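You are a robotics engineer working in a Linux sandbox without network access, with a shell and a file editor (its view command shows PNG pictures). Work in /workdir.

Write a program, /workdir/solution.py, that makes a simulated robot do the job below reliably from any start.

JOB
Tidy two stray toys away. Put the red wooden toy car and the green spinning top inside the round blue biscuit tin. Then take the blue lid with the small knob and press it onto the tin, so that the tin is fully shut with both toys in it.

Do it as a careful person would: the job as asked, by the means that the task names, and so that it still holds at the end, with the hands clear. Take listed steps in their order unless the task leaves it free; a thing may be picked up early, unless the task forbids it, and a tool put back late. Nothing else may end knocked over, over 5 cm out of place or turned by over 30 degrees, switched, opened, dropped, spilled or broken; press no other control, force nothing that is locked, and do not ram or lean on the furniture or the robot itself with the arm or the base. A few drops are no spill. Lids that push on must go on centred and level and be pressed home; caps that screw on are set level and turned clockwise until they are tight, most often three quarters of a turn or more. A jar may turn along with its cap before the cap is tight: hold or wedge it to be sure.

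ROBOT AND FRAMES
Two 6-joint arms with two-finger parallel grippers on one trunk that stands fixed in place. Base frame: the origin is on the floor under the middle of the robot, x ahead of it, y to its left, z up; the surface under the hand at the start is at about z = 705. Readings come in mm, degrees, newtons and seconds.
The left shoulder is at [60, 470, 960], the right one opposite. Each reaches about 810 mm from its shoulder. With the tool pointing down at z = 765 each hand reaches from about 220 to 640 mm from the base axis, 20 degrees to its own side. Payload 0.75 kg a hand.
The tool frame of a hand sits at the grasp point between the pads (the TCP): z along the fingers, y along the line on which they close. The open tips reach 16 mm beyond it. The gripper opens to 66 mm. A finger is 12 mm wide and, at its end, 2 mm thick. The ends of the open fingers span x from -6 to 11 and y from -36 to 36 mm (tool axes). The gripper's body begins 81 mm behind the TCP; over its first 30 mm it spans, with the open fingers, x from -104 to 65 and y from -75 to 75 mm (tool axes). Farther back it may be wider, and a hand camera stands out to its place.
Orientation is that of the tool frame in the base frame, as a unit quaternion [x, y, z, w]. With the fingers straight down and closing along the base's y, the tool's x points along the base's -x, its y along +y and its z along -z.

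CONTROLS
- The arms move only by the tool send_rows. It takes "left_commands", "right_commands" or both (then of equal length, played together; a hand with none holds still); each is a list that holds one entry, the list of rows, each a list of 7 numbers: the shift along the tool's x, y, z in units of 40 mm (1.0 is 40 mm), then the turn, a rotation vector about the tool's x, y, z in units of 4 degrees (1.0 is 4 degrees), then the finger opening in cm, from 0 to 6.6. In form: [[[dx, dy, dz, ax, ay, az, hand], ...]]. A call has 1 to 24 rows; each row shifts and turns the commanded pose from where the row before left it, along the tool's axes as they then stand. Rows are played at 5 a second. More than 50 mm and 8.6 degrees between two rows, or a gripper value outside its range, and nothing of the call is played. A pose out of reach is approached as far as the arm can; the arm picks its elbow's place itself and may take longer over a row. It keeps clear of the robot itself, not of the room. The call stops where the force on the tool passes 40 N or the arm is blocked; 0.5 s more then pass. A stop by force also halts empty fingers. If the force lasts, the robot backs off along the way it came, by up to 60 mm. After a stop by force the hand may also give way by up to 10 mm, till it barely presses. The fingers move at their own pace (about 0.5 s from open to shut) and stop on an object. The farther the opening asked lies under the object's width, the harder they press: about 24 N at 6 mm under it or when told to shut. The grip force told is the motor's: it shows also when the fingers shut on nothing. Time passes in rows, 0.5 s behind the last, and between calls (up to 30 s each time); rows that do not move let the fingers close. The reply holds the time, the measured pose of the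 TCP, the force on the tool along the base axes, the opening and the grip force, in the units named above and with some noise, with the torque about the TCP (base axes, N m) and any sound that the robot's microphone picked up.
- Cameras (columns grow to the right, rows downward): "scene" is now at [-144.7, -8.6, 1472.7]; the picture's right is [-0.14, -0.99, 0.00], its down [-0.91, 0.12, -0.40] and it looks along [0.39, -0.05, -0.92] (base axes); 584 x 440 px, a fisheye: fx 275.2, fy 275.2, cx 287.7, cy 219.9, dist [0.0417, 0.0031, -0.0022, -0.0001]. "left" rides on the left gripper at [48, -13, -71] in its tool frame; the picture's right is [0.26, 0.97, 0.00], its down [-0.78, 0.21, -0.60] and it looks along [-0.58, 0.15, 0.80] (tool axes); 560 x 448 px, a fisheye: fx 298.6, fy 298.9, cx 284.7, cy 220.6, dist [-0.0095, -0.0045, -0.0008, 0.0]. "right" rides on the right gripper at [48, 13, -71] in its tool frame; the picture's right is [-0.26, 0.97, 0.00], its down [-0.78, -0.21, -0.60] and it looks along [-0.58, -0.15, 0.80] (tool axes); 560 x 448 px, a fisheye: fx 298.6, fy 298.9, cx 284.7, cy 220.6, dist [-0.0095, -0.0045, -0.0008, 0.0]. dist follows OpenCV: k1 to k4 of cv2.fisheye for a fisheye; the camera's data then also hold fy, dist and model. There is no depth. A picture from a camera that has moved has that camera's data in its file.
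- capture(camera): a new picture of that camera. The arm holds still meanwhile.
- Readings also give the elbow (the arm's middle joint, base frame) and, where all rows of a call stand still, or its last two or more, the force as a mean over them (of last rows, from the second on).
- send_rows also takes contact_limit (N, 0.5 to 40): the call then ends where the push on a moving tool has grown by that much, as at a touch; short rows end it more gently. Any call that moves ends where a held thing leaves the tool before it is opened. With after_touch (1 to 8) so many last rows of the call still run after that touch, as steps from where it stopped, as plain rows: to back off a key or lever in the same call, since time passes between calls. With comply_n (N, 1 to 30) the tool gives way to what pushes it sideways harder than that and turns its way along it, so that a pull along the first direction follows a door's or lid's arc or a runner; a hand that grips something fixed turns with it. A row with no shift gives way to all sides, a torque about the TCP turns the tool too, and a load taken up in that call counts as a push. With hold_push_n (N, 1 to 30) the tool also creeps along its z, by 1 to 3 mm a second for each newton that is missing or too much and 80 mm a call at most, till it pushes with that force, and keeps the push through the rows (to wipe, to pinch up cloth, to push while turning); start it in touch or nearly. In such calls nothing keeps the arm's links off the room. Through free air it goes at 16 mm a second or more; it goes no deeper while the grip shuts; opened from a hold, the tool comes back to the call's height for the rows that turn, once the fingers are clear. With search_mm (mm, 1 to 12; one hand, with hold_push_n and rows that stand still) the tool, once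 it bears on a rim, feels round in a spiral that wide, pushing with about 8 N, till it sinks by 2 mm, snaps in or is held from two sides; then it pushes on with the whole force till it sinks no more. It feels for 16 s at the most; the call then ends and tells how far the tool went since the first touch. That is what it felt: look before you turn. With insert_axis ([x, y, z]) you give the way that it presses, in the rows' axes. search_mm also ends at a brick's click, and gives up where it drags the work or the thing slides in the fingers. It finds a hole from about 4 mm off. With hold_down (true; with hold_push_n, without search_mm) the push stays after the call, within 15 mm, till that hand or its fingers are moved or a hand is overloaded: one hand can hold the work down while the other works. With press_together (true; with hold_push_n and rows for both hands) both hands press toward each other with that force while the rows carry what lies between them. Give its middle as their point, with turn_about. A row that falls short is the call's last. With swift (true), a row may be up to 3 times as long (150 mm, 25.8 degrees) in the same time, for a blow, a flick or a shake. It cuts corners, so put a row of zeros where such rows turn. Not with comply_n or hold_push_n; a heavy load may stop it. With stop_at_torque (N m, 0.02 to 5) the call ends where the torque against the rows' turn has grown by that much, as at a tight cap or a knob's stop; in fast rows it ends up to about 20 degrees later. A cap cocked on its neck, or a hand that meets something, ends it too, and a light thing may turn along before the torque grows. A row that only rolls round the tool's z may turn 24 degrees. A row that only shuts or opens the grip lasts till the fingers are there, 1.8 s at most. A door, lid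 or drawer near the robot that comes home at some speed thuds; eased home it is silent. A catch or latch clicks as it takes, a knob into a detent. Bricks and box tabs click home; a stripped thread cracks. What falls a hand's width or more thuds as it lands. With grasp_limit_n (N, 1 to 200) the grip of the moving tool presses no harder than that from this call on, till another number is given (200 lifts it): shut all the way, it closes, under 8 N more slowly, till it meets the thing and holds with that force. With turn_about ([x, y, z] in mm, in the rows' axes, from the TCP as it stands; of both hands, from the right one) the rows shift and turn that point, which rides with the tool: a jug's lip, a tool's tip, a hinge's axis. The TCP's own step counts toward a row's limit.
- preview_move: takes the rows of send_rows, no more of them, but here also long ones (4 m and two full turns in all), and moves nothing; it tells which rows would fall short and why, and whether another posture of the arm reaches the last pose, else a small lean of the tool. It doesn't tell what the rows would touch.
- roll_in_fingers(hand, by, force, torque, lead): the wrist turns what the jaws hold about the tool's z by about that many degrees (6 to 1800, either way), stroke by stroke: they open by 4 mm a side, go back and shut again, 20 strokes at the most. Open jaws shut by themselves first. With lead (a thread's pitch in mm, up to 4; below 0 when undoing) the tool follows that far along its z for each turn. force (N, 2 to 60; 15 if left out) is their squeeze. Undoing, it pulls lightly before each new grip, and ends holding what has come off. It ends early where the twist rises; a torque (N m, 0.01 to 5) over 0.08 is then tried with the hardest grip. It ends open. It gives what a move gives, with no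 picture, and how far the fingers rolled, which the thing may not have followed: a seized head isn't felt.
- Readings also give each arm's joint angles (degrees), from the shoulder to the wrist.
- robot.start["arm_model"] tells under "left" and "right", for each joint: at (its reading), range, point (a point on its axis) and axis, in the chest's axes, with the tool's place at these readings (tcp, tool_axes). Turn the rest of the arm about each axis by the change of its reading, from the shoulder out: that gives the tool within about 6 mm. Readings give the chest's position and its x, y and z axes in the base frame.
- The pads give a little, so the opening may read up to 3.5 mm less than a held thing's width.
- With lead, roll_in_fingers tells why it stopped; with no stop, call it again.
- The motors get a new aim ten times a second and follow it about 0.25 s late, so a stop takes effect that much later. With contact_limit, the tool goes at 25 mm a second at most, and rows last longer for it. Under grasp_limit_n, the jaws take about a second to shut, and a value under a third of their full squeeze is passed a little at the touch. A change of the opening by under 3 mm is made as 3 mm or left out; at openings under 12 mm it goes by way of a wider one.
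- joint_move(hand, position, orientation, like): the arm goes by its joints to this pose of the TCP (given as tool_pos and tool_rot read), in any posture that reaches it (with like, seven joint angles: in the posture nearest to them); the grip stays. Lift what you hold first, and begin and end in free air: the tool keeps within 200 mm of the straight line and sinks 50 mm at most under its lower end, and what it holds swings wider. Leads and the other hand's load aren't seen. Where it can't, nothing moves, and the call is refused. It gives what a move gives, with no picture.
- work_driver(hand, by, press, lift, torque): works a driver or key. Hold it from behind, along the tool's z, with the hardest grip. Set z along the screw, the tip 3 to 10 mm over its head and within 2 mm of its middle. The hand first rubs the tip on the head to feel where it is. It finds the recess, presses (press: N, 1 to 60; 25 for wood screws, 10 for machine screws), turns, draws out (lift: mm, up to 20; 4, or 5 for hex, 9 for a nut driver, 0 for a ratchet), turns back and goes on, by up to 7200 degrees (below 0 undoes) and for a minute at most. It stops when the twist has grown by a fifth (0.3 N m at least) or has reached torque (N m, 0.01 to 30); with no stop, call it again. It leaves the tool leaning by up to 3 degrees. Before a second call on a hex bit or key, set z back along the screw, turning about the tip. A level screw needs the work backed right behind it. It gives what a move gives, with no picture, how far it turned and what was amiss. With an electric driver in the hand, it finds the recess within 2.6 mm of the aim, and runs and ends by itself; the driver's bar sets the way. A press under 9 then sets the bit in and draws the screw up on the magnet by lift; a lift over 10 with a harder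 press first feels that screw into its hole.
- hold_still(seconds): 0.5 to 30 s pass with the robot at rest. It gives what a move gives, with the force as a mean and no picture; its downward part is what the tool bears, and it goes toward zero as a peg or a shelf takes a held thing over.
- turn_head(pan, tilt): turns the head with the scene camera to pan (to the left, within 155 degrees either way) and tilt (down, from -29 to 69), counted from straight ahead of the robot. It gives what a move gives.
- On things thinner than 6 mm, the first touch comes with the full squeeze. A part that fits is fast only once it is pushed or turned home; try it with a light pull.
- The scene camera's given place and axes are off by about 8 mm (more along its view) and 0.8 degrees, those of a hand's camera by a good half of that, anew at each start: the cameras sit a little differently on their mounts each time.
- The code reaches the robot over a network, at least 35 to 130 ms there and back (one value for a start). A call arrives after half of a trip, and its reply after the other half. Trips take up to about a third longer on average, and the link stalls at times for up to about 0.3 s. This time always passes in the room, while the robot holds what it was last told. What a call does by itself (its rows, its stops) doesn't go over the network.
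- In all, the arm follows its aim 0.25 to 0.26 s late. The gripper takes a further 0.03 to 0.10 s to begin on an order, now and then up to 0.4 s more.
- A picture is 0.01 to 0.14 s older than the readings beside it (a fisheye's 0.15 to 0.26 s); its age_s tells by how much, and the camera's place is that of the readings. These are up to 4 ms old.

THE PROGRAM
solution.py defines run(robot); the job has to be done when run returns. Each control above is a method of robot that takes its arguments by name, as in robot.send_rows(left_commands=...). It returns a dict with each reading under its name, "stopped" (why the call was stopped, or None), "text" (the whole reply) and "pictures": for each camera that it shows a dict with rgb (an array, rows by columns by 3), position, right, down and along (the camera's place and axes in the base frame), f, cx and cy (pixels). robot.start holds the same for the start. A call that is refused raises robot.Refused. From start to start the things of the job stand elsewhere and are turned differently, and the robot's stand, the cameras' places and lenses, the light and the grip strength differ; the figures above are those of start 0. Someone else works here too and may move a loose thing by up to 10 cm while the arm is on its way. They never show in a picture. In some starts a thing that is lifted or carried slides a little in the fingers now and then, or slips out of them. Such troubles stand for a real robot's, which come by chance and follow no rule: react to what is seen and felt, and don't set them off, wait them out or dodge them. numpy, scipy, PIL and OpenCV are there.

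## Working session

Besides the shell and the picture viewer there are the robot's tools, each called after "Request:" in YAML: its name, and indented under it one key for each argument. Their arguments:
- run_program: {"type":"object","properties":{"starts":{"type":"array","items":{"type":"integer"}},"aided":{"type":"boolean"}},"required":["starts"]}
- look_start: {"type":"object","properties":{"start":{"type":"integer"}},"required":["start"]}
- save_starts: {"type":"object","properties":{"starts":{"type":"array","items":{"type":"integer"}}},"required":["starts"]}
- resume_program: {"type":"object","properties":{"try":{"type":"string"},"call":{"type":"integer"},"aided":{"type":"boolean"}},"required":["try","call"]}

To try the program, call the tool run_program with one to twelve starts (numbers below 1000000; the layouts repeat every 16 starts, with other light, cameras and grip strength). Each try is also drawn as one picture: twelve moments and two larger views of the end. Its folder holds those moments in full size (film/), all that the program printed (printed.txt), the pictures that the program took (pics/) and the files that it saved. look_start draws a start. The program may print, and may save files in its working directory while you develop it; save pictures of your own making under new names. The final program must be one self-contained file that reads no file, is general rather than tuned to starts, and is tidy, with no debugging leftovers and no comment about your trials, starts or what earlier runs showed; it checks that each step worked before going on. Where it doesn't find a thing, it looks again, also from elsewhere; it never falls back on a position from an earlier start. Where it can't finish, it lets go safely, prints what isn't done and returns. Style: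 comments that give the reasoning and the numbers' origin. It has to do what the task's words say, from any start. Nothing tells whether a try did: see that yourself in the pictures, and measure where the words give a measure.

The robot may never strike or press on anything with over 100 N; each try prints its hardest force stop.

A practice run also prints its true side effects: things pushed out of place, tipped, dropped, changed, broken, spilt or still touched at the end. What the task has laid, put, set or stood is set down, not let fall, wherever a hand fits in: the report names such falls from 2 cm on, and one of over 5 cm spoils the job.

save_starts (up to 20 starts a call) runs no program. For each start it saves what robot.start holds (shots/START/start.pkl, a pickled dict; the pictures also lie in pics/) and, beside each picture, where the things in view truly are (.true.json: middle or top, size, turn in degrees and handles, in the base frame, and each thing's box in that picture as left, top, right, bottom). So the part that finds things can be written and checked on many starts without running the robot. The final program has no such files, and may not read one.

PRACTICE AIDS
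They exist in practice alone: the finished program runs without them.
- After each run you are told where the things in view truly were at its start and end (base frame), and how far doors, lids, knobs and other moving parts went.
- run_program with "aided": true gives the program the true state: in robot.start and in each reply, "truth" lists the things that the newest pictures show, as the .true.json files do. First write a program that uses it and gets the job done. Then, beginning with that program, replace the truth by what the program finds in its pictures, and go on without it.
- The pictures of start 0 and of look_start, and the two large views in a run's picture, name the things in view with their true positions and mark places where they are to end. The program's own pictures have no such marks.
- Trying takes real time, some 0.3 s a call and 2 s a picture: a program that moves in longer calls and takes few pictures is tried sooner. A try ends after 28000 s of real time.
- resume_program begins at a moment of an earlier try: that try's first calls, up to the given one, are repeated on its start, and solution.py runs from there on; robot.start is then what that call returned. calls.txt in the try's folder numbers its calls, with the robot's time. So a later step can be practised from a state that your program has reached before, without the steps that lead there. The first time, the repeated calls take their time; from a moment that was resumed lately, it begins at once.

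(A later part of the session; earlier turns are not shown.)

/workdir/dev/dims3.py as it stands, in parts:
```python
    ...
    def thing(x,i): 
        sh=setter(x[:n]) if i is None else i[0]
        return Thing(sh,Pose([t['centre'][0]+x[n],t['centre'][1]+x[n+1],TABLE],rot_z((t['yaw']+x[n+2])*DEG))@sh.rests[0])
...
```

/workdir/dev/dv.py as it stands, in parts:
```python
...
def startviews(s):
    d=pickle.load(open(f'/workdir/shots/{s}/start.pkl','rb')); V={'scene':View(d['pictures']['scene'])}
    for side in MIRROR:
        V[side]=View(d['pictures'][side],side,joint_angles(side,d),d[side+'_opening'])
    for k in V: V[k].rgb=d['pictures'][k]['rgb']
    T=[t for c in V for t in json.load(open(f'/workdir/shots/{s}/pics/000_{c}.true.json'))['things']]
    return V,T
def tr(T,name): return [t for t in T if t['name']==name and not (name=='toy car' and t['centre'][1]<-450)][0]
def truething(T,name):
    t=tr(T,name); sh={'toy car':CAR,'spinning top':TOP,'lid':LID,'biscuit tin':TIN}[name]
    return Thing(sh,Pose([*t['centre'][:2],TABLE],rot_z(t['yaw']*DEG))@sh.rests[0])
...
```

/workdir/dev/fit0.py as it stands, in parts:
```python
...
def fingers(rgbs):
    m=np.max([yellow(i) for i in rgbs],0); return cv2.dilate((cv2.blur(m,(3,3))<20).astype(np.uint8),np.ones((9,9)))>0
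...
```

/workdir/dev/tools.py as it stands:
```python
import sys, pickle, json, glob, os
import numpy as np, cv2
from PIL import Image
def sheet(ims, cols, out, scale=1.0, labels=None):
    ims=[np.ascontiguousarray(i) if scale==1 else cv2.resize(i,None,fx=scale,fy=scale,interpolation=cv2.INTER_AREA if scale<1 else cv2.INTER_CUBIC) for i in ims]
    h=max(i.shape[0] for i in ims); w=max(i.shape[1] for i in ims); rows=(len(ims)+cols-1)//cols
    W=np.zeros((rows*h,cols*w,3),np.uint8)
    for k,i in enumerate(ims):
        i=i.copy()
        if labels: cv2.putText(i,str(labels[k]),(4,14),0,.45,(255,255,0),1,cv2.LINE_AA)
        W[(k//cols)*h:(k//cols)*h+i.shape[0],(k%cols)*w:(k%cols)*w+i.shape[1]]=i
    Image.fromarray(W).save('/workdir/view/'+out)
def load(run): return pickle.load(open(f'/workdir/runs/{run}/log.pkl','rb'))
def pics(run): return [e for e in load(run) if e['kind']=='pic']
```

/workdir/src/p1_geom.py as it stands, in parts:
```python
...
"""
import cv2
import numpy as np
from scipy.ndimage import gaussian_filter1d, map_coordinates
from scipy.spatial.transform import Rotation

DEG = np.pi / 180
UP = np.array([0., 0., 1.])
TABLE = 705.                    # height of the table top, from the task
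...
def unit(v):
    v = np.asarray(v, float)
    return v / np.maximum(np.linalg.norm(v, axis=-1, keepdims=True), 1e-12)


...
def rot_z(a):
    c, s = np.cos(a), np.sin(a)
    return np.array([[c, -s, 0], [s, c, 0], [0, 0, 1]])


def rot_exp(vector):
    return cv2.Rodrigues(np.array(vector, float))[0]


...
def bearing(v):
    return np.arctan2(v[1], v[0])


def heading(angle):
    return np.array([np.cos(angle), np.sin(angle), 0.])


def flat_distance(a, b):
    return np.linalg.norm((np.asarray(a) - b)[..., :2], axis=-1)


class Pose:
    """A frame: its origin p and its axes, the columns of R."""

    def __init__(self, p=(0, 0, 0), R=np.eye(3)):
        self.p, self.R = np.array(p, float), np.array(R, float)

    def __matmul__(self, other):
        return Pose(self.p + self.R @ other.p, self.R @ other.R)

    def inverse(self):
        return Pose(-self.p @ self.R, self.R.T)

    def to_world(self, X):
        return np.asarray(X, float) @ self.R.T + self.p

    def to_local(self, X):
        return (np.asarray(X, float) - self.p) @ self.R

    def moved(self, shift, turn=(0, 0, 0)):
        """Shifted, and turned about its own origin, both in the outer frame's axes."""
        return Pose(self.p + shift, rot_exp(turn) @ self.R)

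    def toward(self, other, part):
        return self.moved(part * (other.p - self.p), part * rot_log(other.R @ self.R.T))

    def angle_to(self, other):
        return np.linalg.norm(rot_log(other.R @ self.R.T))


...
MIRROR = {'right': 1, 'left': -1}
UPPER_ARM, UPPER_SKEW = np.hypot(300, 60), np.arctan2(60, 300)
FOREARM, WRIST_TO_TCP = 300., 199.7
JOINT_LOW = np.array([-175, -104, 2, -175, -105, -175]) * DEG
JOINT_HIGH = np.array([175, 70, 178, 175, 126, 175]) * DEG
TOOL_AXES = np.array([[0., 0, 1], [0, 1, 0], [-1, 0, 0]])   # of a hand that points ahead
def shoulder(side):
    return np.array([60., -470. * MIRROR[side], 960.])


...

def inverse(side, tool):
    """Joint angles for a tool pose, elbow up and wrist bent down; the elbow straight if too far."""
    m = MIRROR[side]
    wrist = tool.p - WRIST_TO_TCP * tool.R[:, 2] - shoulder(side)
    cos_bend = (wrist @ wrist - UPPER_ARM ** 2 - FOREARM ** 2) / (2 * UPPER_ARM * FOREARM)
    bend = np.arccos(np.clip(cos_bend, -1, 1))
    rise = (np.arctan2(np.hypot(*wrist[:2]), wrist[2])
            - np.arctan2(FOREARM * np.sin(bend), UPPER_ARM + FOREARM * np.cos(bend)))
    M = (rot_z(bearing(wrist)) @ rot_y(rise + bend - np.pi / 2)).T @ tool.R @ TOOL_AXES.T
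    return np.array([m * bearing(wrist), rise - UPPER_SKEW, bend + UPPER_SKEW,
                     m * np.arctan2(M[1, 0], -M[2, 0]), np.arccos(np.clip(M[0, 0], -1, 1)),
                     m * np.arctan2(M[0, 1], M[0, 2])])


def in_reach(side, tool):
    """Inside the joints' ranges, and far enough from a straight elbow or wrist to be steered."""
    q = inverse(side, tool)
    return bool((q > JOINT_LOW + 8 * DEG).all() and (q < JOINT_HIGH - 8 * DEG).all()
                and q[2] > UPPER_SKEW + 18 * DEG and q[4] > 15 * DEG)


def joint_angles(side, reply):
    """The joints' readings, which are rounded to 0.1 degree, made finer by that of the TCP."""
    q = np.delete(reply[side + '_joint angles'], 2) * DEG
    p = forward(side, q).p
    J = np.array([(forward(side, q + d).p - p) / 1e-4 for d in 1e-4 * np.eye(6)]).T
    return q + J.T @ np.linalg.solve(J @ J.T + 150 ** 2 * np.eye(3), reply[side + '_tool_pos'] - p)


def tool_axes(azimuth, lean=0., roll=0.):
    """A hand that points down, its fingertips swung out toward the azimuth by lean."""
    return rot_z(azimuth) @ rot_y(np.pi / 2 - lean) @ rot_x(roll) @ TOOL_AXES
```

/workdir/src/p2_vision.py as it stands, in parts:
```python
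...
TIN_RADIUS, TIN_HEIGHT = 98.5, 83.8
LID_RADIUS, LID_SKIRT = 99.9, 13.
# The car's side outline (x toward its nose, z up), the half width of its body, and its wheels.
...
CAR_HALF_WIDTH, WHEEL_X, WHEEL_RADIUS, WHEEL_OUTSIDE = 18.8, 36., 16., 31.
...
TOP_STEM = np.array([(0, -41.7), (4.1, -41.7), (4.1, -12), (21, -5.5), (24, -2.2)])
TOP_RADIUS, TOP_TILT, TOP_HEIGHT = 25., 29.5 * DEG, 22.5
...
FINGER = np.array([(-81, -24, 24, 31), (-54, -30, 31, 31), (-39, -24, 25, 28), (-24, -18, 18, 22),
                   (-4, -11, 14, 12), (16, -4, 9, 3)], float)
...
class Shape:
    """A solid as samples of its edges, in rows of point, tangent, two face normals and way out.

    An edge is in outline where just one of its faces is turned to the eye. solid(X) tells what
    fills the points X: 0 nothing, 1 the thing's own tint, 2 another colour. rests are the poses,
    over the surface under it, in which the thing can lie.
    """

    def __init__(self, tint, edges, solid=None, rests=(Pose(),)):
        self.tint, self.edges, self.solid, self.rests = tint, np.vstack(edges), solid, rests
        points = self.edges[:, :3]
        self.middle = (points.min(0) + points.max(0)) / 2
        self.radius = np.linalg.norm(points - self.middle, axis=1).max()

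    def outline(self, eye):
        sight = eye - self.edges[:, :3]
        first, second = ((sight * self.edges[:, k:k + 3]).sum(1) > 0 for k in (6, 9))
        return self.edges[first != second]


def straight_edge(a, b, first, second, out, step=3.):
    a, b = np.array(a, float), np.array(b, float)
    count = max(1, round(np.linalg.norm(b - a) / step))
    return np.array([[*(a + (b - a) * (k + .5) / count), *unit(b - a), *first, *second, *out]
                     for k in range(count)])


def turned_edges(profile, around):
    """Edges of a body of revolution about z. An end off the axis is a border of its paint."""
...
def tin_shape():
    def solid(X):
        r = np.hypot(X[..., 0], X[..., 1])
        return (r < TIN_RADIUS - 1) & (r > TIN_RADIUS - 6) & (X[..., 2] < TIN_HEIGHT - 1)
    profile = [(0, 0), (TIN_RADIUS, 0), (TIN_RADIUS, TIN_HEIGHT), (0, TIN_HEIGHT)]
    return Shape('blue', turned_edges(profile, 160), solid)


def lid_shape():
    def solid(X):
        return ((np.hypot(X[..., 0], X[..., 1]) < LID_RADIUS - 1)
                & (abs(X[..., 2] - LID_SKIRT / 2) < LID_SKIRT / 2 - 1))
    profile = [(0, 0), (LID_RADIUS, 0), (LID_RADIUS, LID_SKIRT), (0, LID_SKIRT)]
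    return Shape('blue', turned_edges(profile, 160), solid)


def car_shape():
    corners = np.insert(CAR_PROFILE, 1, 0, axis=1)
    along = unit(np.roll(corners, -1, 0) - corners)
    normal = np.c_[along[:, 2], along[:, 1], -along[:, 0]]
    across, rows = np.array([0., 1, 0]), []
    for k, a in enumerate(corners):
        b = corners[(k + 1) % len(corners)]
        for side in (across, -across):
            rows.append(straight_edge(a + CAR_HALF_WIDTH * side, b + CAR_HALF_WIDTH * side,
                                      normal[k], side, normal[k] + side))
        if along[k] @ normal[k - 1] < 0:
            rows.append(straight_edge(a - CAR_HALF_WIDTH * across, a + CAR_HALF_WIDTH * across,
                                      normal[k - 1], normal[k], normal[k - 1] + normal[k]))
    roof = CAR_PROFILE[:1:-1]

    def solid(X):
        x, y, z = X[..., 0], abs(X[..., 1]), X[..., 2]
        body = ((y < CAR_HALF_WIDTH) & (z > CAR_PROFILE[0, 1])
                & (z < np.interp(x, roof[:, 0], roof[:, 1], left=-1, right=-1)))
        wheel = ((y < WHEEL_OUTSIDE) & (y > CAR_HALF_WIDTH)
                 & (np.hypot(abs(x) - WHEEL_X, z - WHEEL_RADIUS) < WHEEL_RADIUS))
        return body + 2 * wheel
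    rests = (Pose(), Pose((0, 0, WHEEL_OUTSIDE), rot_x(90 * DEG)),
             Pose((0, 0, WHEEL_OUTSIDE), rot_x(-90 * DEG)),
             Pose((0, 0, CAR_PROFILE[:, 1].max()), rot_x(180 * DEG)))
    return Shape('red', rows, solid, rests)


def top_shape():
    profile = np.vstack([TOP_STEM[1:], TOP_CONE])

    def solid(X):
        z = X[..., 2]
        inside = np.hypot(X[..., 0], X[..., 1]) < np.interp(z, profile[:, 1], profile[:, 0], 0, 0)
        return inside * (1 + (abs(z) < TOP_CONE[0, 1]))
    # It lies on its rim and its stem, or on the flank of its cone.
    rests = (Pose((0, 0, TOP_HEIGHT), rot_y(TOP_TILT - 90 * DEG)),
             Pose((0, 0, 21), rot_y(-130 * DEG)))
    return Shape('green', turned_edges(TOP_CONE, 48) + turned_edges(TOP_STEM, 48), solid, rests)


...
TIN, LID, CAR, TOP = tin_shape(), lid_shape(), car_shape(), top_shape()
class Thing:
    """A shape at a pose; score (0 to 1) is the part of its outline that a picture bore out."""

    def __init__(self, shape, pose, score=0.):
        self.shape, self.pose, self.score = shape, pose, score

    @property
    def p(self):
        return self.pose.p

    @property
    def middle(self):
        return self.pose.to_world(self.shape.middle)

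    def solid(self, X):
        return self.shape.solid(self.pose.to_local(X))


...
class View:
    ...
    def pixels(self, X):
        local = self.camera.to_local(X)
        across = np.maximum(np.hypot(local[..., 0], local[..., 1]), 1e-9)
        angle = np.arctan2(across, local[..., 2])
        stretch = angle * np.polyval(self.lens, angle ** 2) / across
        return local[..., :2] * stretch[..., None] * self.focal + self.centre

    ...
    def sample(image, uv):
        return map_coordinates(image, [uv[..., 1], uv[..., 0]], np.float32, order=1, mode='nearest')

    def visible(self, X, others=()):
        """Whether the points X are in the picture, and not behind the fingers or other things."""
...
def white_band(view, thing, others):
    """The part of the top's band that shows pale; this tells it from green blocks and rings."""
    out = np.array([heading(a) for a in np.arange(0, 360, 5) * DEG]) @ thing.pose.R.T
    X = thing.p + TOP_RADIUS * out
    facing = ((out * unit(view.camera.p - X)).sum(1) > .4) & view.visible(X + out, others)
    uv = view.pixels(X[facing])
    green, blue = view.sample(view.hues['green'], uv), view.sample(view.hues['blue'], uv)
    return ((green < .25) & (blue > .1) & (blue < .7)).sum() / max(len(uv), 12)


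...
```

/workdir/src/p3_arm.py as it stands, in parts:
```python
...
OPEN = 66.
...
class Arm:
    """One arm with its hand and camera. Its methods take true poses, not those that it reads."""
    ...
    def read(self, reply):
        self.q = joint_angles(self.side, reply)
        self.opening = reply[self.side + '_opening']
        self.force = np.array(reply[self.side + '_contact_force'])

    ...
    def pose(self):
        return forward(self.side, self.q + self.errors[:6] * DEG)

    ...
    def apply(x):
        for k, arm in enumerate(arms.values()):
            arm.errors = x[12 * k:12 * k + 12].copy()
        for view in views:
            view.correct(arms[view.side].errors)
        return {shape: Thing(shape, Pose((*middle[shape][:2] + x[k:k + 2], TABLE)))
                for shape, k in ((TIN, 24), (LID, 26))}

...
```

```bash
cd /workdir
python - <<'E'
s=open('src/p2_vision.py').read()
s=s.replace('''    over the surface under it, in which the thing can lie.
    """

    def __init__(self, tint, edges, solid=None, rests=(Pose(),)):
        self.tint, self.edges, self.solid, self.rests = tint, np.vstack(edges), solid, rests
''','''    over the surface under it, in which the thing can lie. skin are points all over its surface.
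    """

    def __init__(self, tint, edges, solid, skin=(), rests=(Pose(),)):
        self.tint, self.edges, self.solid, self.rests = tint, np.vstack(edges), solid, rests
        self.skin = np.vstack([np.zeros((0, 3)), *skin])
''')
s=s.replace('''def straight_edge(''','''def circle(radius, z, step=6.):
    angle = np.linspace(0, 2 * np.pi, int(2 * np.pi * radius / step) + 1, endpoint=False)
    return np.c_[radius * np.cos(angle), radius * np.sin(angle), 0 * angle + z]


def straight_edge(''')
s=s.replace('''(0, TIN_HEIGHT)]
    return Shape('blue', turned_edges(profile, 160), solid)''','''(0, TIN_HEIGHT)]
    skin = [circle(TIN_RADIUS - 1, TIN_HEIGHT + 1), *(circle(TIN_RADIUS - 1, z, 12) for z in (15, 50))]
    return Shape('blue', turned_edges(profile, 160), solid, skin)''')
s=s.replace('''(0, LID_SKIRT)]
    return Shape('blue', turned_edges(profile, 160), solid)''','''(0, LID_SKIRT)]
    skin = [circle(LID_RADIUS, 0, 12), circle(LID_RADIUS, LID_SKIRT, 12), circle(60, LID_SKIRT, 20),
            circle(KNOB_WIDTH / 2, KNOB_HEIGHT)]
    return Shape('blue', turned_edges(profile, 160), solid, skin)''')
s=s.replace("LID_RADIUS, LID_SKIRT = 99.9, 13.","LID_RADIUS, LID_SKIRT, KNOB_WIDTH, KNOB_HEIGHT = 99.9, 13., 20., 34.")
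s=s.replace('''    return Shape('red', rows, solid, rests)''','''    wheels = [circle(WHEEL_RADIUS, y, 8)[:, [0, 2, 1]] + (x, 0, WHEEL_RADIUS)
              for x in (-WHEEL_X, WHEEL_X) for y in (-WHEEL_OUTSIDE, WHEEL_OUTSIDE)]
    return Shape('red', rows, solid, [np.vstack(rows)[::3, :3], *wheels], rests)''')
s=s.replace("turned_edges(TOP_STEM, 48), solid, rests)","turned_edges(TOP_STEM, 48), solid,\n                 [circle(r, z) for r, z in (*profile, (4.1, -27), (TOP_RADIUS, 0))], rests)")
s=s.replace("    out = np.array([heading(a) for a in np.arange(0, 360, 5) * DEG]) @ thing.pose.R.T\n","    out = unit(circle(TOP_RADIUS, 0, 2)) @ thing.pose.R.T\n")
s=s.replace('''    def solid(self, X):
        return self.shape.solid(''','''    @property
    def skin(self):
        return self.pose.to_world(self.shape.skin)

    def solid(self, X):
        return self.shape.solid(''')
open('src/p2_vision.py','w').write(s)
E
sed -i 's/from scipy.spatial.transform import Rotation/from scipy.spatial.distance import cdist\nfrom scipy.spatial.transform import Rotation/; s/^import cv2/from itertools import product\n\nimport cv2/' src/p1_geom.py
cat > src/p4_plan.py <<'E'


# ---------------------------------------------------------------- choosing where to take and put

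TIN_FLOOR = TABLE + 2
# Boxes round the hand behind its fingers (tool axes): rail, camera, bracket and wrist.
HAND = np.array([[(-32, -75, -115), (28, 75, -75)], [(25, -28, -85), (65, 28, -58)],
                 [(-106, -25, -130), (-30, 25, -81)], [(-35, -35, -240), (35, 35, -100)]], float)
HAND_CORNERS = np.array([corner for box in HAND for corner in product(*box.T)])
PAD_MIDDLE = 2.5        # the pads' middle line lies this far along the tool's x
PLAY = 8.               # the fingers open by this much to let go: there is little room in the tin


def hand_room(tool, opening, points):
    """The least distance between the hand and some points."""
    X = tool.to_local(points)
    x, y, z = X[:, 0], abs(X[:, 1]) - opening / 2, X[:, 2]
    low, high, thick = (np.interp(z, FINGER[:, 0], FINGER[:, k]) for k in (1, 2, 3))
    finger = np.c_[np.maximum(low - x, x - high), np.maximum(-y, y - thick), abs(z + 32.5) - 48.5]
    boxes = np.maximum(HAND[:, :1] - X, X - HAND[:, 1:])
    return np.linalg.norm(np.maximum([finger, *boxes], 0), axis=2).min(initial=99)


def floor_room(tool, opening, floor):
    """The hand's height over a floor. A light touch of a tip does no harm, so tips count 6 mm more."""
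    tips = [(x, sign * (opening / 2 + FINGER[-1, 3]), FINGER[-1, 0])
            for x in FINGER[-1, 1:3] for sign in (1, -1)]
    return min(tool.to_world(tips)[:, 2].min() + 6, tool.to_world(HAND_CORNERS)[:, 2].min()) - floor


def crowding(room, wanted=11.):
    """The cost of having little room. Aims and models together are good to about 4 mm."""
    return .3 * max(0, wanted - room) ** 2 + 100 * (room < 3)


def lean_of(R):
    return np.arccos(np.clip(-R[2, 2], -1, 1))


def clutter(views, middle, known):
    """Points on the other toys round a spot: where no view shows anything but strong colour."""
    steps = np.arange(-120, 121, 4.)
    X = np.array([(middle[0] + x, middle[1] + y, TABLE + 10) for x in steps for y in steps])
    taken, free = np.zeros((2, len(X)), bool)
    for view in views:
        uv, seen = view.pixels(X), view.visible(X - 8 * UP, known) & view.visible(X, known)
        red, blue = view.sample(view.hues['red'], uv), view.sample(view.hues['blue'], uv)
        coloured = (abs(red) > .25) | (blue > .7) | (blue < -.5)
        taken, free = taken | (seen & coloured), free | (seen & ~coloured)
    solid = cv2.morphologyEx(np.uint8(taken & ~free).reshape(len(steps), -1), cv2.MORPH_OPEN,
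                             np.ones((3, 3), np.uint8))
    return X[solid.ravel() > 0][::2] + 10 * UP


class Grasp:
    """A way to take a toy: the arm, the tool's pose in the toy's frame and the width held."""

    def __init__(self, side, tool, width, cost):
        self.side, self.tool, self.width, self.cost = side, tool, width, cost


def pinches(toy):
    """Lines along which the toy can be pinched: middle, direction, width and cost (toy's frame)."""
    if toy.shape is CAR:        # between its wheels: by its flanks, or by its roof and underside
        return [((-3, 0, 36), (0, 1, 0), 2 * CAR_HALF_WIDTH, 0), ((-5, 0, 34), (0, 0, 1), 50.5, 3)]
    level = toy.pose.R.T @ unit(np.cross(toy.pose.R[:, 2], UP))
    return [((0, 0, 0), rot_z(round_it * DEG) @ level * np.cos(skew * DEG) + UP * np.sin(skew * DEG),
             2 * TOP_RADIUS, .04 * skew ** 2)       # across its band, rather squarely
            for round_it in range(-30, 31, 10) for skew in (-14, -7, 0, 7, 14)]


def grasps(toy, floor, fixed, loose):
    """The ways to take a toy, best first; fixed and loose are points on things to keep clear of."""
    found = []
    near = fixed[np.linalg.norm(fixed - toy.p, axis=1) < 220]
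    wheels = toy.skin[abs(toy.shape.skin[:, 1]) == WHEEL_OUTSIDE]
    for middle, line, width, cost in pinches(toy):
        line = toy.pose.R @ line
        if abs(line[2]) > .6:
            continue
        down = unit(line * line[2] - UP)
        for sign, swing in product((1, -1), np.arange(-54, 55, 6) * DEG):
            z = rot_exp(swing * line) @ down
            R = np.c_[np.cross(sign * line, z), sign * line, z]
            for side, shallow in product(MIRROR, (0, 4, 8)):
                tool = Pose(toy.pose.to_world(middle) - R @ (PAD_MIDDLE, 0, shallow), R)
                low = floor_room(tool, OPEN, floor)
                if low < 7 or not (in_reach(side, tool) and in_reach(side, tool.moved(110 * UP - 30 * z))):
                    continue
                way = [tool.moved(-back * z) for back in (0, 25, 50)]
                room = min(low, *(hand_room(pose, OPEN, near) for pose in way))
                total = (cost + 6 * lean_of(R) + 8 * abs(line[2]) + .4 * shallow + crowding(room)
                         + crowding(hand_room(tool, width, wheels) + 3, 8)
                         + crowding(hand_room(tool, OPEN, loose) + 3, 10))
                found.append(Grasp(side, toy.pose.inverse() @ tool, width, total))
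                if room > 11:
                    break
    return sorted(found, key=lambda grasp: grasp.cost)


def setting_down(side, shape, held, width, tin, inside):
    """The best pose of the tool for letting a toy go in the tin, and its cost.

    held is the toy's pose in the hand, and inside are the things that lie in the tin already.
    """
    azimuth = bearing(tin.p - shoulder(side))
    centre = shape.skin.mean(0) if shape is CAR else np.zeros(3)
    lying = min(rest.to_world(centre)[2] for rest in shape.rests[:1])
    others = np.vstack([np.zeros((0, 3)), *(thing.skin for thing in inside)])
    fixed = np.vstack([tin.skin, others])
    options = []
    for off, lean, roll in product((-40, -20, 0, 20, 40), range(0, 37, 6), range(-165, 166, 15)):
        if lean or not off:
            R = tool_axes(azimuth + off * DEG, lean * DEG, roll * DEG)
            toy = Pose(R=R) @ held
            skin = toy.to_world(shape.skin) - toy.to_world(centre)
            askew = min(np.arccos(np.clip(toy.R[2] @ rest.R[2], -1, 1)) for rest in shape.rests)
            fall = max(0, -skin[:, 2].min() - lying)        # as it settles on the floor
            if askew < (20 if shape is CAR else 60) * DEG:
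                options.append((.1 * lean + .4 * fall + (20 if shape is CAR else 3) * askew, R, toy, skin))
    best = None, np.inf
    for base, R, toy, skin in sorted(options, key=lambda option: option[0]):
        if shape is CAR and not inside:     # to one side, so that the top has room on the other
            beside = heading(bearing(toy.R[:, 0]) + np.pi / 2)
            spots = [(sign * r * beside, (34 - r) * .3) for r in (34, 28, 22) for sign in (1, -1)]
        else:
            spots = [(r * heading(a * DEG), 0) for r in (20, 32, 44, 56) for a in range(0, 360, 20)]
        for spot, cost in spots:
            spot = (*(tin.p + spot)[:2], TIN_FLOOR - skin[:, 2].min())
            cost += base + crowding(TIN_RADIUS - 2 - flat_distance(spot + skin, tin.p).max())
            if inside and cost < best[1]:
                cost += crowding(cdist((spot + skin)[::2, :2], others[::2, :2]).min() - 2)
            for gap in (0, 6, 12):      # let go a little higher only where the hand lacks room
                tool = Pose(spot + gap * UP - toy.to_world(centre), R)
                if cost + gap >= best[1] or not (in_reach(side, tool) and in_reach(side, tool.moved(110 * UP))):
                    break
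                room = min(floor_room(tool, width + PLAY, TIN_FLOOR),
                           *(hand_room(tool.moved(up * UP), width + PLAY, fixed) for up in (0, 25, 55)))
                best = min(best, (tool, cost + gap + crowding(room)), key=lambda b: b[1])
    return best


def choose_grasp(toy, tin, inside, fixed, loose):
    """The grasp that is best for taking the toy and for setting it down; None if there is none."""
    best, least, tried = None, 100., []
    for grasp in grasps(toy, TABLE, fixed, loose):
        if grasp.cost >= least or len(tried) == 12:
            break
        if all(grasp.side != t.side or grasp.tool.angle_to(t.tool) > 10 * DEG for t in tried):
            tried.append(grasp)
            cost = grasp.cost + setting_down(grasp.side, toy.shape, grasp.tool.inverse(), grasp.width,
                                             tin, inside)[1]
            if cost < least:
                best, least = grasp, cost
    return best
E
cd dev && cat > t_plan.py <<'E'
from dv import *
import time
def show(toy,tin,inside,fixed):
    t0=time.time(); g=choose_grasp(toy,tin,inside,fixed,np.zeros((0,3)))
    if g is None: return f'NONE {len(grasps(toy,TABLE,fixed,np.zeros((0,3))))}',None
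    tool=toy.pose@g.tool; p,c=setting_down(g.side,toy.shape,g.tool.inverse(),g.width,tin,inside); put=Thing(toy.shape,p@g.tool.inverse())
    fx=np.vstack([tin.skin]+[i.skin for i in inside])
    return f'{g.side[0]} c{g.cost:.0f} ln{lean_of(tool.R)/DEG:.0f} rm{hand_room(tool,OPEN,fixed):.0f} z{tool.p[2]-TABLE:.0f} > c{c:.0f} ln{lean_of(p.R)/DEG:.0f} rm{hand_room(p,g.width+PLAY,fx):.0f} off{flat_distance(put.p,tin.p):.0f} gap{put.skin[:,2].min()-TIN_FLOOR:.0f} {time.time()-t0:.0f}s',put
for s in map(int,sys.argv[1:]):
    V,T=startviews(s); tin,lid,car,top=(truething(T,n) for n in ('biscuit tin','lid','toy car','spinning top'))
    a,put=show(car,tin,[],np.vstack([tin.skin,lid.skin,top.skin]))
    b,_=show(top,tin,[put] if put else [],np.vstack([tin.skin,lid.skin]))
    print(s,'tinL',int(flat_distance(tin.p,shoulder('left'))),'|',a,'| top',*(int(flat_distance(top.p,shoulder(k))) for k in MIRROR),b,flush=True)
E
python t_plan.py 0 1 2 3 4 5 6 7 > /tmp/a.txt & python t_plan.py 8 9 10 11 12 13 14 15 > /tmp/b.txt; wait; cat /tmp/a.txt /tmp/b.txt
```

```text
0 tinL 649 | l c1 ln12 rm99 z35 > c19 ln24 rm10 off31 gap6 7s | top 591 656 r c6 ln9 rm10 z30 > c4 ln0 rm9 off32 gap0 111s
1 tinL 612 | l c1 ln12 rm23 z35 > c5 ln12 rm11 off29 gap0 3s | top 577 691 r c1 ln6 rm11 z22 > c2 ln6 rm12 off32 gap0 8s
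2 tinL 609 | l c1 ln12 rm82 z35 > c5 ln12 rm11 off29 gap0 3s | top 654 661 l c16 ln44 rm7 z27 > c10 ln18 rm7 off32 gap0 26s
3 tinL 657 | l c1 ln12 rm99 z35 > c26 ln30 rm8 off32 gap6 6s | top 649 666 NONE 65
4 tinL 666 | l c1 ln12 rm86 z35 > c26 ln30 rm8 off32 gap6 2s | top 685 725 NONE 0
5 tinL 640 | l c1 ln12 rm99 z35 > c16 ln24 rm9 off35 gap0 5s | top 649 693 r c11 ln29 rm22 z30 > c6 ln12 rm11 off44 gap0 17s
6 tinL 657 | l c1 ln12 rm18 z35 > c26 ln30 rm8 off32 gap6 4s | top 587 704 r c5 ln12 rm11 z26 > c11 ln0 rm9 off32 gap6 127s
7 tinL 604 | l c0 ln0 rm99 z36 > c6 ln6 rm12 off28 gap0 1s | top 640 604 l c4 ln11 rm21 z26 > c8 ln18 rm12 off32 gap0 80s
8 tinL 573 | l c0 ln0 rm52 z36 > c2 ln0 rm13 off28 gap0 2s | top 687 634 l c12 ln39 rm11 z27 > c8 ln18 rm12 off56 gap0 13s
9 tinL 574 | l c0 ln0 rm50 z36 > c2 ln0 rm13 off28 gap0 1s | top 720 643 l c10 ln25 rm11 z29 > c2 ln12 rm11 off44 gap0 19s
10 tinL 568 | l c0 ln0 rm99 z36 > c2 ln0 rm13 off28 gap0 1s | top 732 633 l c6 ln25 rm69 z25 > c3 ln6 rm11 off32 gap0 26s
11 tinL 621 | l c1 ln12 rm99 z35 > c8 ln12 rm9 off21 gap0 5s | top 611 656 r c8 ln12 rm18 z30 > c2 ln12 rm12 off44 gap0 56s
12 tinL 597 | l c0 ln0 rm51 z36 > c2 ln0 rm13 off28 gap0 1s | top 688 628 l c8 ln17 rm51 z30 > c4 ln18 rm10 off32 gap0 27s
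13 tinL 612 | l c1 ln12 rm64 z35 > c5 ln12 rm11 off29 gap0 3s | top 652 648 l c13 ln29 rm7 z30 > c7 ln18 rm8 off32 gap0 16s
14 tinL 612 | l c1 ln12 rm35 z37 > c5 ln12 rm10 off22 gap0 1s | top 664 648 l c10 ln32 rm18 z30 > c11 ln24 rm11 off44 gap6 44s
15 tinL 601 | l c0 ln0 rm56 z36 > c2 ln0 rm13 off28 gap0 1s | top 602 689 r c9 ln14 rm10 z30 > c2 ln0 rm9 off32 gap0 13s
```

```bash
cd /workdir && python - <<'E'
s=open('src/p1_geom.py').read()
a=s.index("def inverse(side, tool)"); b=s.index("def joint_angles")
s=s[:a]+'''def inverse(side, tool):
    """Joint angles for a tool pose, elbow up and wrist bent down; the elbow straight if too far."""
    m = MIRROR[side]
    wrist = tool.p - WRIST_TO_TCP * tool.R[..., 2] - shoulder(side)
    x, y, z = wrist.T
    cos_bend = (x * x + y * y + z * z - UPPER_ARM ** 2 - FOREARM ** 2) / (2 * UPPER_ARM * FOREARM)
    bend, azimuth = np.arccos(np.clip(cos_bend, -1, 1)), np.arctan2(y, x)
    rise = (np.arctan2(np.hypot(x, y), z)
            - np.arctan2(FOREARM * np.sin(bend), UPPER_ARM + FOREARM * np.cos(bend)))
    forearm = Rotation.from_euler('ZY', np.stack([azimuth, rise + bend - np.pi / 2], -1))
    M = forearm.inv().as_matrix() @ tool.R @ TOOL_AXES.T
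    return np.stack([m * azimuth, rise - UPPER_SKEW, bend + UPPER_SKEW,
                     m * np.arctan2(M[..., 1, 0], -M[..., 2, 0]), np.arccos(np.clip(M[..., 0, 0], -1, 1)),
                     m * np.arctan2(M[..., 0, 1], M[..., 0, 2])], -1)


def in_reach(side, tool):
    """Inside the joints' ranges, and far enough from a straight elbow or wrist to be steered."""
    q = inverse(side, tool)
    return ((q > JOINT_LOW) & (q < JOINT_HIGH)).all(-1)


'''+s[b:]
s=s.replace('''JOINT_LOW = np.array([-175, -104, 2, -175, -105, -175]) * DEG
JOINT_HIGH = np.array([175, 70, 178, 175, 126, 175]) * DEG''','''# The ranges less 8 degrees; the elbow stays 15 degrees and the wrist 12 degrees from straight.
JOINT_LOW = np.array([-167, -96, 26, -167, 12, -167]) * DEG
JOINT_HIGH = np.array([167, 68, 170, 167, 118, 167]) * DEG''')
s=s.replace('"""A frame: its origin p and its axes, the columns of R."""','"""A frame: its origin p and its axes, the columns of R. The planner also stacks many in one."""')
open('src/p1_geom.py','w').write(s)
E
cd dev; python - <<'E'
from dv import *
d=pickle.load(open('/workdir/shots/0/start.pkl','rb')); print([(j.get('at'),j['range']) for j in d['arm_model']['right']['joints']] if 'joints' in d['arm_model']['right'] else d['arm_model']['right'])
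for s in range(16):
    V,T=startviews(s); tin,top=truething(T,'biscuit tin'),truething(T,'spinning top'); ring=tr(T,'blue stacking ring')['centre']
    print(s,tin.p[:2],top.p[:2],'yaw',tr(T,'spinning top')['yaw'],'wall',int(flat_distance(tin.p,top.p)-98),'ring',int(flat_distance(top.p,np.array(ring))),[ (int(flat_distance(top.p,shoulder(k))),int(bearing(top.p-shoulder(k))/DEG),inverse(k,Pose(top.p,tool_axes(bearing(top.p-shoulder(k)),35*DEG)))[1]//DEG) for k in MIRROR])
E
```

```text
{'at': [16.6, 10.45, 0.0, 86.46, -0.14, 83.54, 16.45], 'range': [[-175.0, 175.0], [-104.0, 70.0], [0.0, 0.0], [2.0, 178.0], [-175.0, 175.0], [-105.0, 126.0], [-175.0, 175.0]], 'point': [[60.0, -470.0, -48.1], [60.0, -470.0, 0.0], [60.0, -470.0, 0.0], [168.3, -437.7, 284.2], [358.6, -381.0, 260.1], [453.7, -352.7, 248.1], [453.0, -353.1, 143.4]], 'axis': [[0.0, 0.0, 1.0], [-0.2856, 0.9583, 0.0], [0.0, 0.0, 0.0], [-0.2856, 0.9583, 0.0], [0.9514, 0.2835, -0.1204], [-0.2859, 0.9583, -0.0025], [-0.0069, -0.0046, -1.0]], 'slides': [False, False, False, False, False, False, False], 'tcp': [452.4, -353.6, 48.4], 'tool_axes': [[-1.0, -0.0021, 0.0061], [-0.0021, 1.0, -0.0046], [-0.0061, -0.0046, -1.0]]}
0 [ 297. -135.] [469. -43.] yaw -75.0 wall 97 ring 139 [(591, 46, np.float64(49.0)), (656, -51, np.float64(60.0))]
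1 [330. -80.] [483. -77.] yaw 167.0 wall 55 ring 102 [(577, 42, np.float64(48.0)), (691, -52, np.float64(69.0))]
2 [361. -60.] [521.  -5.] yaw 141.0 wall 71 ring 131 [(654, 45, np.float64(60.0)), (661, -45, np.float64(61.0))]Traceback (most recent call last):
  File "<stdin>", line 4, in <module>
  File "/workdir/dev/dv.py", line 15, in tr
    def tr(T,name): return [t for t in T if t['name']==name and not (name=='toy car' and t['centre'][1]<-450)][0]
                           ~~~~~~~~~~~~~~~~~~~~~~~~~~~~~~~~~~~~~~~~~~~~~~~~~~~~~~~~~~~~~~~~~~~~~~~~~~~~~~~~~~~^^^
IndexError: list index out of range
```

```bash
cd /workdir && python - <<'E'
s=open('src/p4_plan.py').read()
a=s.index("def hand_room("); b=s.index("def clutter(")
s=s[:a]+'''def hand_room(tools, opening, points):
    """For each of a stack of tool poses, the least distance between the hand and some points."""
    X = np.float32((points - tools.p[:, None]) @ tools.R).transpose(2, 0, 1)
    x, y, z = X[0], abs(X[1]) - opening / 2, X[2]
    low, high, thick = (np.interp(z, FINGER[:, 0], FINGER[:, k]) for k in (1, 2, 3))
    parts = [(X, box[0], box[1]) for box in HAND]
    parts.append(((x, y, z), (low, 0, FINGER[0, 0]), (high, thick, FINGER[-1, 0])))
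    squares = [sum((v - np.clip(v, a, b)) ** 2 for v, a, b in zip(*part)) for part in parts]
    return np.sqrt(np.min(squares, axis=(0, 2), initial=1e4))


def floor_room(tools, opening, floor):
    """The hand's heights over a floor. A tip's light touch does no harm, so tips count 6 mm more."""
    tips = np.array([(x, sign * (opening / 2 + FINGER[-1, 3]), FINGER[-1, 0])
                     for x in FINGER[-1, 1:3] for sign in (1, -1)])
    up = tools.R[:, 2]
    return tools.p[:, 2] - floor + np.minimum((up @ tips.T).min(1) + 6, (up @ HAND_CORNERS.T).min(1))


def crowding(room, wanted=11.):
    """The cost of having little room. Aims and models together are good to about 4 mm."""
    return .3 * np.maximum(0, wanted - room) ** 2 + 100 * (room < 3)


def lean_of(R):
    return np.arccos(np.clip(-R[..., 2, 2], -1, 1))


def cheapest(tools, costs, more, margin=0.):
    """Add the slow part of the cost, more(tools), to the poses that may come within margin of the best."""
    total, order = np.full(len(costs), np.inf), np.argsort(costs)
    for first in range(0, len(order), 200):
        some = order[first:first + 200]
        if costs[some[0]] > min(total.min() + margin, 100):
            break
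        total[some] = costs[some] + more(Pose(tools.p[some], tools.R[some]))
    return total


'''+s[b:]
a=s.index("def grasps(")
s=s[:a]+'''def grasps(toy, side, floor, fixed, loose):
    """The ways for one arm to take a toy; fixed and loose are points on things to keep clear of."""
    fixed = fixed[np.linalg.norm(fixed - toy.p, axis=1) < 190]
    wheels = toy.skin[abs(toy.shape.skin[:, 1]) == WHEEL_OUTSIDE]
    found = []
    for middle, lines, width, costs in pinches(toy):
        k, sign, swing, shallow = np.array(list(product(
            range(len(lines)), (1, -1), range(-56, 57, 4), (0, 4, 8, 11)))).T
        y = lines[k] @ toy.pose.R.T * sign[:, None]
        z = Rotation.from_rotvec(y * swing[:, None] * DEG).apply(unit(y * y[:, 2:] - UP))
        R = np.stack([np.cross(y, z), y, z], -1)
        tools = Pose(toy.pose.to_world(middle) - PAD_MIDDLE * R[..., 0] - shallow[:, None] * z, R)
        cost = (costs[k] + 6 * lean_of(R) + 6 * abs(y[:, 2]) + .05 * shallow ** 2
                + crowding(floor_room(tools, OPEN, floor) - 1, 10)
                + 100 * ~(in_reach(side, tools) & in_reach(side, Pose(tools.p - 70 * z, R))))

        def more(some):
            room = np.minimum(hand_room(some, OPEN, fixed),
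                              hand_room(Pose(some.p - 35 * some.R[..., 2], some.R), OPEN, fixed))
            return (crowding(room) + crowding(hand_room(some, width, wheels) + 3, 8)
                    + crowding(hand_room(some, OPEN, loose) + 3, 10))
        cost = cheapest(tools, cost, more, 8)
        found += [Grasp(side, toy.pose.inverse() @ Pose(tools.p[i], R[i]), width, cost[i])
                  for i in np.flatnonzero(cost < min(cost.min() + 12, 100))]
    return found


def setting_down(side, shape, held, width, tin, inside):
    """The best pose of the tool for letting a toy go in the tin, and its cost.

    held is the toy's pose in the hand, and inside are the things that lie in the tin already.
    """
    off, lean, roll = np.array([o for o in product((-40, -20, 0, 20, 40), range(0, 37, 5),
                                                   range(-165, 166, 15)) if o[1] or not o[0]]).T * DEG
    azimuth = bearing(tin.p - shoulder(side))
    R = Rotation.from_euler('ZYX', np.c_[azimuth + off, np.pi / 2 - lean, roll]).as_matrix() @ TOOL_AXES
    up = R[:, 2] @ held.R       # in the toy's axes
    askew = np.arccos(np.clip(np.max([up @ rest.R[2] for rest in shape.rests], axis=0), -1, 1))
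    if shape is TOP:            # it may lie with any part of its rim down
        askew = np.min([abs(np.arcsin(up[:, 2]) - np.arcsin(rest.R[2, 2])) for rest in shape.rests], axis=0)
    keep = askew < (18 if shape is CAR else 45) * DEG
    R, cost = R[keep], 6 * lean[keep] + (25 if shape is CAR else 6) * askew[keep]
    skin = (shape.skin - shape.middle) @ (R @ held.R).transpose(0, 2, 1)

    # Spots for the toy's middle. The car goes to one side, so that the top has room on the other.
    if shape is CAR and not inside:
        along, beside = unit((R @ held.R)[:, None, :2, 0]), np.array([[0, 1], [-1, 0]])
        r, ahead = np.array(list(product((-34, -28, -22, 22, 28, 34), (-8, 0, 8)))).T[..., None]
        spots, cost = r * along @ beside + ahead * along, cost[:, None] + .3 * (34 - abs(r.T))
    else:
        spots = np.vstack([circle(r, 0, 14)[:, :2] for r in (20, 32, 44, 56)])
        spots, cost = np.broadcast_to(spots, (len(R), *spots.shape)), cost[:, None]
    outline = spots[:, :, None] + skin[:, None, ::2, :2]
    cost = cost + crowding(TIN_RADIUS - 2 - np.linalg.norm(outline, axis=-1).max(-1))
    others = np.vstack([np.zeros((0, 3)), *(thing.skin for thing in inside)])
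    if inside:
        plan = np.ones((320, 320), np.uint8)        # the tin from above, a mm a pixel
        for thing in inside:
            cv2.fillConvexPoly(plan, cv2.convexHull(np.int32((thing.skin - tin.p)[:, 1::-1] + 160)), 0)
        free = cv2.distanceTransform(plan, cv2.DIST_L2, 5)
        cost = cost + crowding(free[tuple(np.int32(outline + 160).T)].min(0).T, 9)

    # The toy is let go a little over the floor only where the hand lacks room.
    turn, spot, gap = np.array([(*index, gap) for index in np.argwhere(cost < 40) for gap in (0, 6, 12)],
                               int).reshape(-1, 3).T
    if not len(turn):
        return None, np.inf
    middle = np.c_[tin.p[:2] + spots[turn, spot], TIN_FLOOR + gap - skin[..., 2].min(1)[turn]]
    tools = Pose(middle - R[turn] @ held.to_world(shape.middle), R[turn])
    cost = (cost[turn, spot] + .8 * gap + crowding(floor_room(tools, width + PLAY, TIN_FLOOR), 8)
            + 100 * ~(in_reach(side, tools) & in_reach(side, Pose(tools.p + 100 * UP, tools.R))))
    fixed = np.vstack([tin.skin[tin.skin[:, 2] > TABLE + 60], others[others[:, 2] > TABLE + 28][::2]])
    cost = cheapest(tools, cost, lambda some: crowding(np.minimum(
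        *(hand_room(Pose(some.p + up * UP, some.R), width + PLAY, fixed) for up in (0, 35)))))
    best = cost.argmin()
    return Pose(tools.p[best], tools.R[best]), cost[best]


def choose_grasp(toy, tin, inside, fixed, loose):
    """The grasp that is best for taking the toy and for setting it down; None if there is none."""
    best, least, tried = None, 100., []
    for grasp in sorted((g for side in MIRROR for g in grasps(toy, side, TABLE, fixed, loose)),
                        key=lambda g: g.cost):
        if grasp.cost >= least - 3 or len(tried) == 10:
            break
        if all(grasp.side != t.side or grasp.tool.angle_to(t.tool) > 7 * DEG for t in tried):
            tried.append(grasp)
            cost = grasp.cost + setting_down(grasp.side, toy.shape, grasp.tool.inverse(), grasp.width,
                                             tin, inside)[1]
            if cost < least:
                best, least = grasp, cost
    return best
'''
a=s.index("def pinches("); b=s.index("def grasps(")
s=s[:a]+'''def pinches(toy):
    """Where the toy can be pinched: middle, directions, width and costs (toy's frame)."""
    if toy.shape is CAR:        # between its wheels: by its flanks or, on its side, by roof and floor
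        if abs(toy.pose.R[2, 1]) < .7:
            return [((-3, 0, 36), np.array([[0., 1, 0]]), 2 * CAR_HALF_WIDTH, np.zeros(1))]
        return [((-5, 0, 34), np.array([[0., 0, 1]]), 50.5, np.zeros(1))]
    # The top is taken across its band, as squarely as the arm can.
    level = bearing(toy.pose.R.T @ np.cross(toy.pose.R[:, 2], UP))
    round_it, skew = np.array(list(product(range(-36, 37, 6), range(-18, 19, 6)))).T
    lines = Rotation.from_euler('ZY', np.c_[level + round_it * DEG, skew * DEG]).as_matrix()[..., 0]
    return [((0, 0, 0), lines, 2 * TOP_RADIUS, .04 * skew ** 2)]


'''+s[b:]
open('src/p4_plan.py','w').write(s)
E
cd dev && cat > t_plan.py <<'E'
from dv import *
import time
one=lambda p:Pose(p.p[None],p.R[None])
def show(toy,tin,inside,fixed):
    t0=time.time(); g=choose_grasp(toy,tin,inside,fixed,np.zeros((0,3)))
    if g is None: return f'NONE {[len(grasps(toy,k,TABLE,fixed,np.zeros((0,3)))) for k in MIRROR]}',None
    tool=toy.pose@g.tool; p,c=setting_down(g.side,toy.shape,g.tool.inverse(),g.width,tin,inside); put=Thing(toy.shape,p@g.tool.inverse())
    fx=np.vstack([tin.skin]+[i.skin for i in inside])
    return f'{g.side[0]} c{g.cost:.0f} ln{lean_of(tool.R)/DEG:.0f} rm{hand_room(one(tool),OPEN,fixed)[0]:.0f} z{tool.p[2]-TABLE:.0f} > c{c:.0f} ln{lean_of(p.R)/DEG:.0f} rm{hand_room(one(p),g.width+PLAY,fx)[0]:.0f} off{flat_distance(put.p,tin.p):.0f} gap{put.skin[:,2].min()-TIN_FLOOR:.0f} {time.time()-t0:.0f}s',put
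if __name__=='__main__':
  for s in map(int,sys.argv[1:]):
    V,T=startviews(s); tin,lid,car,top=(truething(T,n) for n in ('biscuit tin','lid','toy car','spinning top'))
    a,put=show(car,tin,[],np.vstack([tin.skin,lid.skin,top.skin]))
    b,_=show(top,tin,[put] if put else [],np.vstack([tin.skin,lid.skin]))
    print(s,int(flat_distance(tin.p,shoulder('left'))),a,'| top',*(int(flat_distance(top.p,shoulder(k))) for k in MIRROR),'y',int(tr(T,'spinning top')['yaw']),'w',int(flat_distance(top.p,tin.p)-98),b,flush=True)
E
export OMP_NUM_THREADS=1 OPENBLAS_NUM_THREADS=1; python t_plan.py 0 1 2 3 4 5 6 7 > /tmp/a.txt & python t_plan.py 8 9 10 11 12 13 14 15 > /tmp/b.txt; wait; cat /tmp/a.txt /tmp/b.txt
```

```text
0 649 l c1 ln8 rm100 z36 > c9 ln20 rm9 off40 gap0 1s | top 591 656 y -75 w 97 r c0 ln4 rm20 z22 > c3 ln0 rm8 off27 gap-0 1s
1 612 l c0 ln0 rm31 z36 > c2 ln0 rm12 off28 gap0 0s | top 577 691 y 167 w 55 r c0 ln0 rm19 z22 > c6 ln25 rm9 off59 gap0 6s
2 609 l c0 ln0 rm71 z36 > c2 ln0 rm12 off28 gap0 0s | top 654 661 y 141 w 71 l c9 ln30 rm11 z28 > c5 ln25 rm9 off61 gap0 2s
3 657 l c1 ln8 rm100 z36 > c10 ln20 rm10 off34 gap0 1s | top 649 666 y 119 w 125 NONE [352, 400]
4 666 l c1 ln8 rm61 z36 > c14 ln25 rm10 off26 gap0 1s | top 685 725 y 92 w 121 r c23 ln32 rm7 z33 > c2 ln0 rm11 off41 gap0 1s
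5 640 l c2 ln16 rm100 z35 > c5 ln15 rm10 off30 gap0 1s | top 649 693 y 1 w 120 r c4 ln25 rm24 z27 > c3 ln10 rm12 off40 gap0 1s
6 657 r c0 ln0 rm10 z36 > c2 ln0 rm11 off29 gap0 0s | top 587 704 y -74 w 79 r c0 ln0 rm14 z22 > c2 ln10 rm10 off39 gap-0 1s
7 604 l c0 ln0 rm99 z36 > c2 ln0 rm11 off29 gap0 0s | top 640 604 y -98 w 85 l c2 ln7 rm19 z27 > c3 ln15 rm12 off48 gap0 3s
8 573 l c0 ln0 rm52 z36 > c2 ln0 rm12 off28 gap0 0s | top 687 634 y -98 w 51 l c7 ln40 rm9 z24 > c4 ln5 rm13 off42 gap0 2s
9 574 l c0 ln0 rm50 z36 > c2 ln0 rm12 off28 gap0 0s | top 720 643 y 174 w 92 l c7 ln20 rm13 z30 > c3 ln10 rm10 off39 gap0 5s
10 568 l c0 ln0 rm100 z36 > c2 ln0 rm12 off28 gap0 0s | top 732 633 y 95 w 147 l c3 ln17 rm71 z26 > c5 ln10 rm8 off39 gap0 9s
11 621 l c1 ln8 rm100 z36 > c4 ln5 rm11 off28 gap-0 1s | top 611 656 y -42 w 107 r c3 ln10 rm17 z26 > c2 ln10 rm11 off39 gap-0 2s
12 597 l c0 ln0 rm51 z36 > c2 ln0 rm12 off28 gap0 0s | top 688 628 y 41 w 125 l c6 ln12 rm52 z26 > c3 ln15 rm10 off39 gap0 1s
13 612 l c0 ln0 rm56 z36 > c2 ln0 rm12 off28 gap0 0s | top 652 648 y 3 w 100 l c6 ln22 rm12 z27 > c5 ln15 rm10 off34 gap0 3s
14 612 l c0 ln0 rm22 z36 > c2 ln0 rm11 off28 gap0 0s | top 664 648 y 2 w 110 l c6 ln22 rm25 z27 > c5 ln20 rm8 off46 gap0 4s
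15 601 l c0 ln0 rm56 z36 > c2 ln0 rm12 off28 gap0 0s | top 602 689 y -158 w 76 r c1 ln4 rm15 z26 > c2 ln10 rm11 off39 gap-0 1s
```

```bash
cd /workdir/dev; cat > t_dbg.py <<'E'
from t_plan import *
V,T=startviews(3); tin,lid,car,top=(truething(T,n) for n in ('biscuit tin','lid','toy car','spinning top'))
a,put=show(car,tin,[],np.vstack([tin.skin,lid.skin,top.skin])); print(tin.p,top.p)
fixed=np.vstack([tin.skin,lid.skin])
for side in MIRROR:
    G=sorted(grasps(top,side,TABLE,fixed,np.zeros((0,3))),key=lambda g:g.cost)
    for g in G[:200:40]:
        tool=top.pose@g.tool; print(side,round(g.cost,1),round(lean_of(tool.R)/DEG),'axis in tool',g.tool.R[2].round(2),round(setting_down(side,TOP,g.tool.inverse(),50,tin,[put])[1],1))
E
python t_dbg.py
```

```text
[ 330. -130.  705.] [520.  -12.  727.5]
right 9.2 19 axis in tool [ 0.9 -0.1 -0.5] 8.9
right 11.4 19 axis in tool [ 0.9 -0.1 -0.5] 6.5
right 13.2 24 axis in tool [ 0.9 -0.1 -0.5] 6.3
right 14.5 26 axis in tool [-0.8  0.  -0.6] 0.4
right 16.0 24 axis in tool [ 0.9  0.1 -0.5] 8.2
left 2.9 28 axis in tool [ 1. -0. -0.] 114.6
left 5.5 28 axis in tool [ 1.   0.1 -0. ] 139.3
left 6.1 28 axis in tool [ 1. -0. -0.] 109.3
left 6.7 28 axis in tool [ 1. -0. -0.] 109.1
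left 7.5 24 axis in tool [ 1.   0.1 -0.1] 111.1
```

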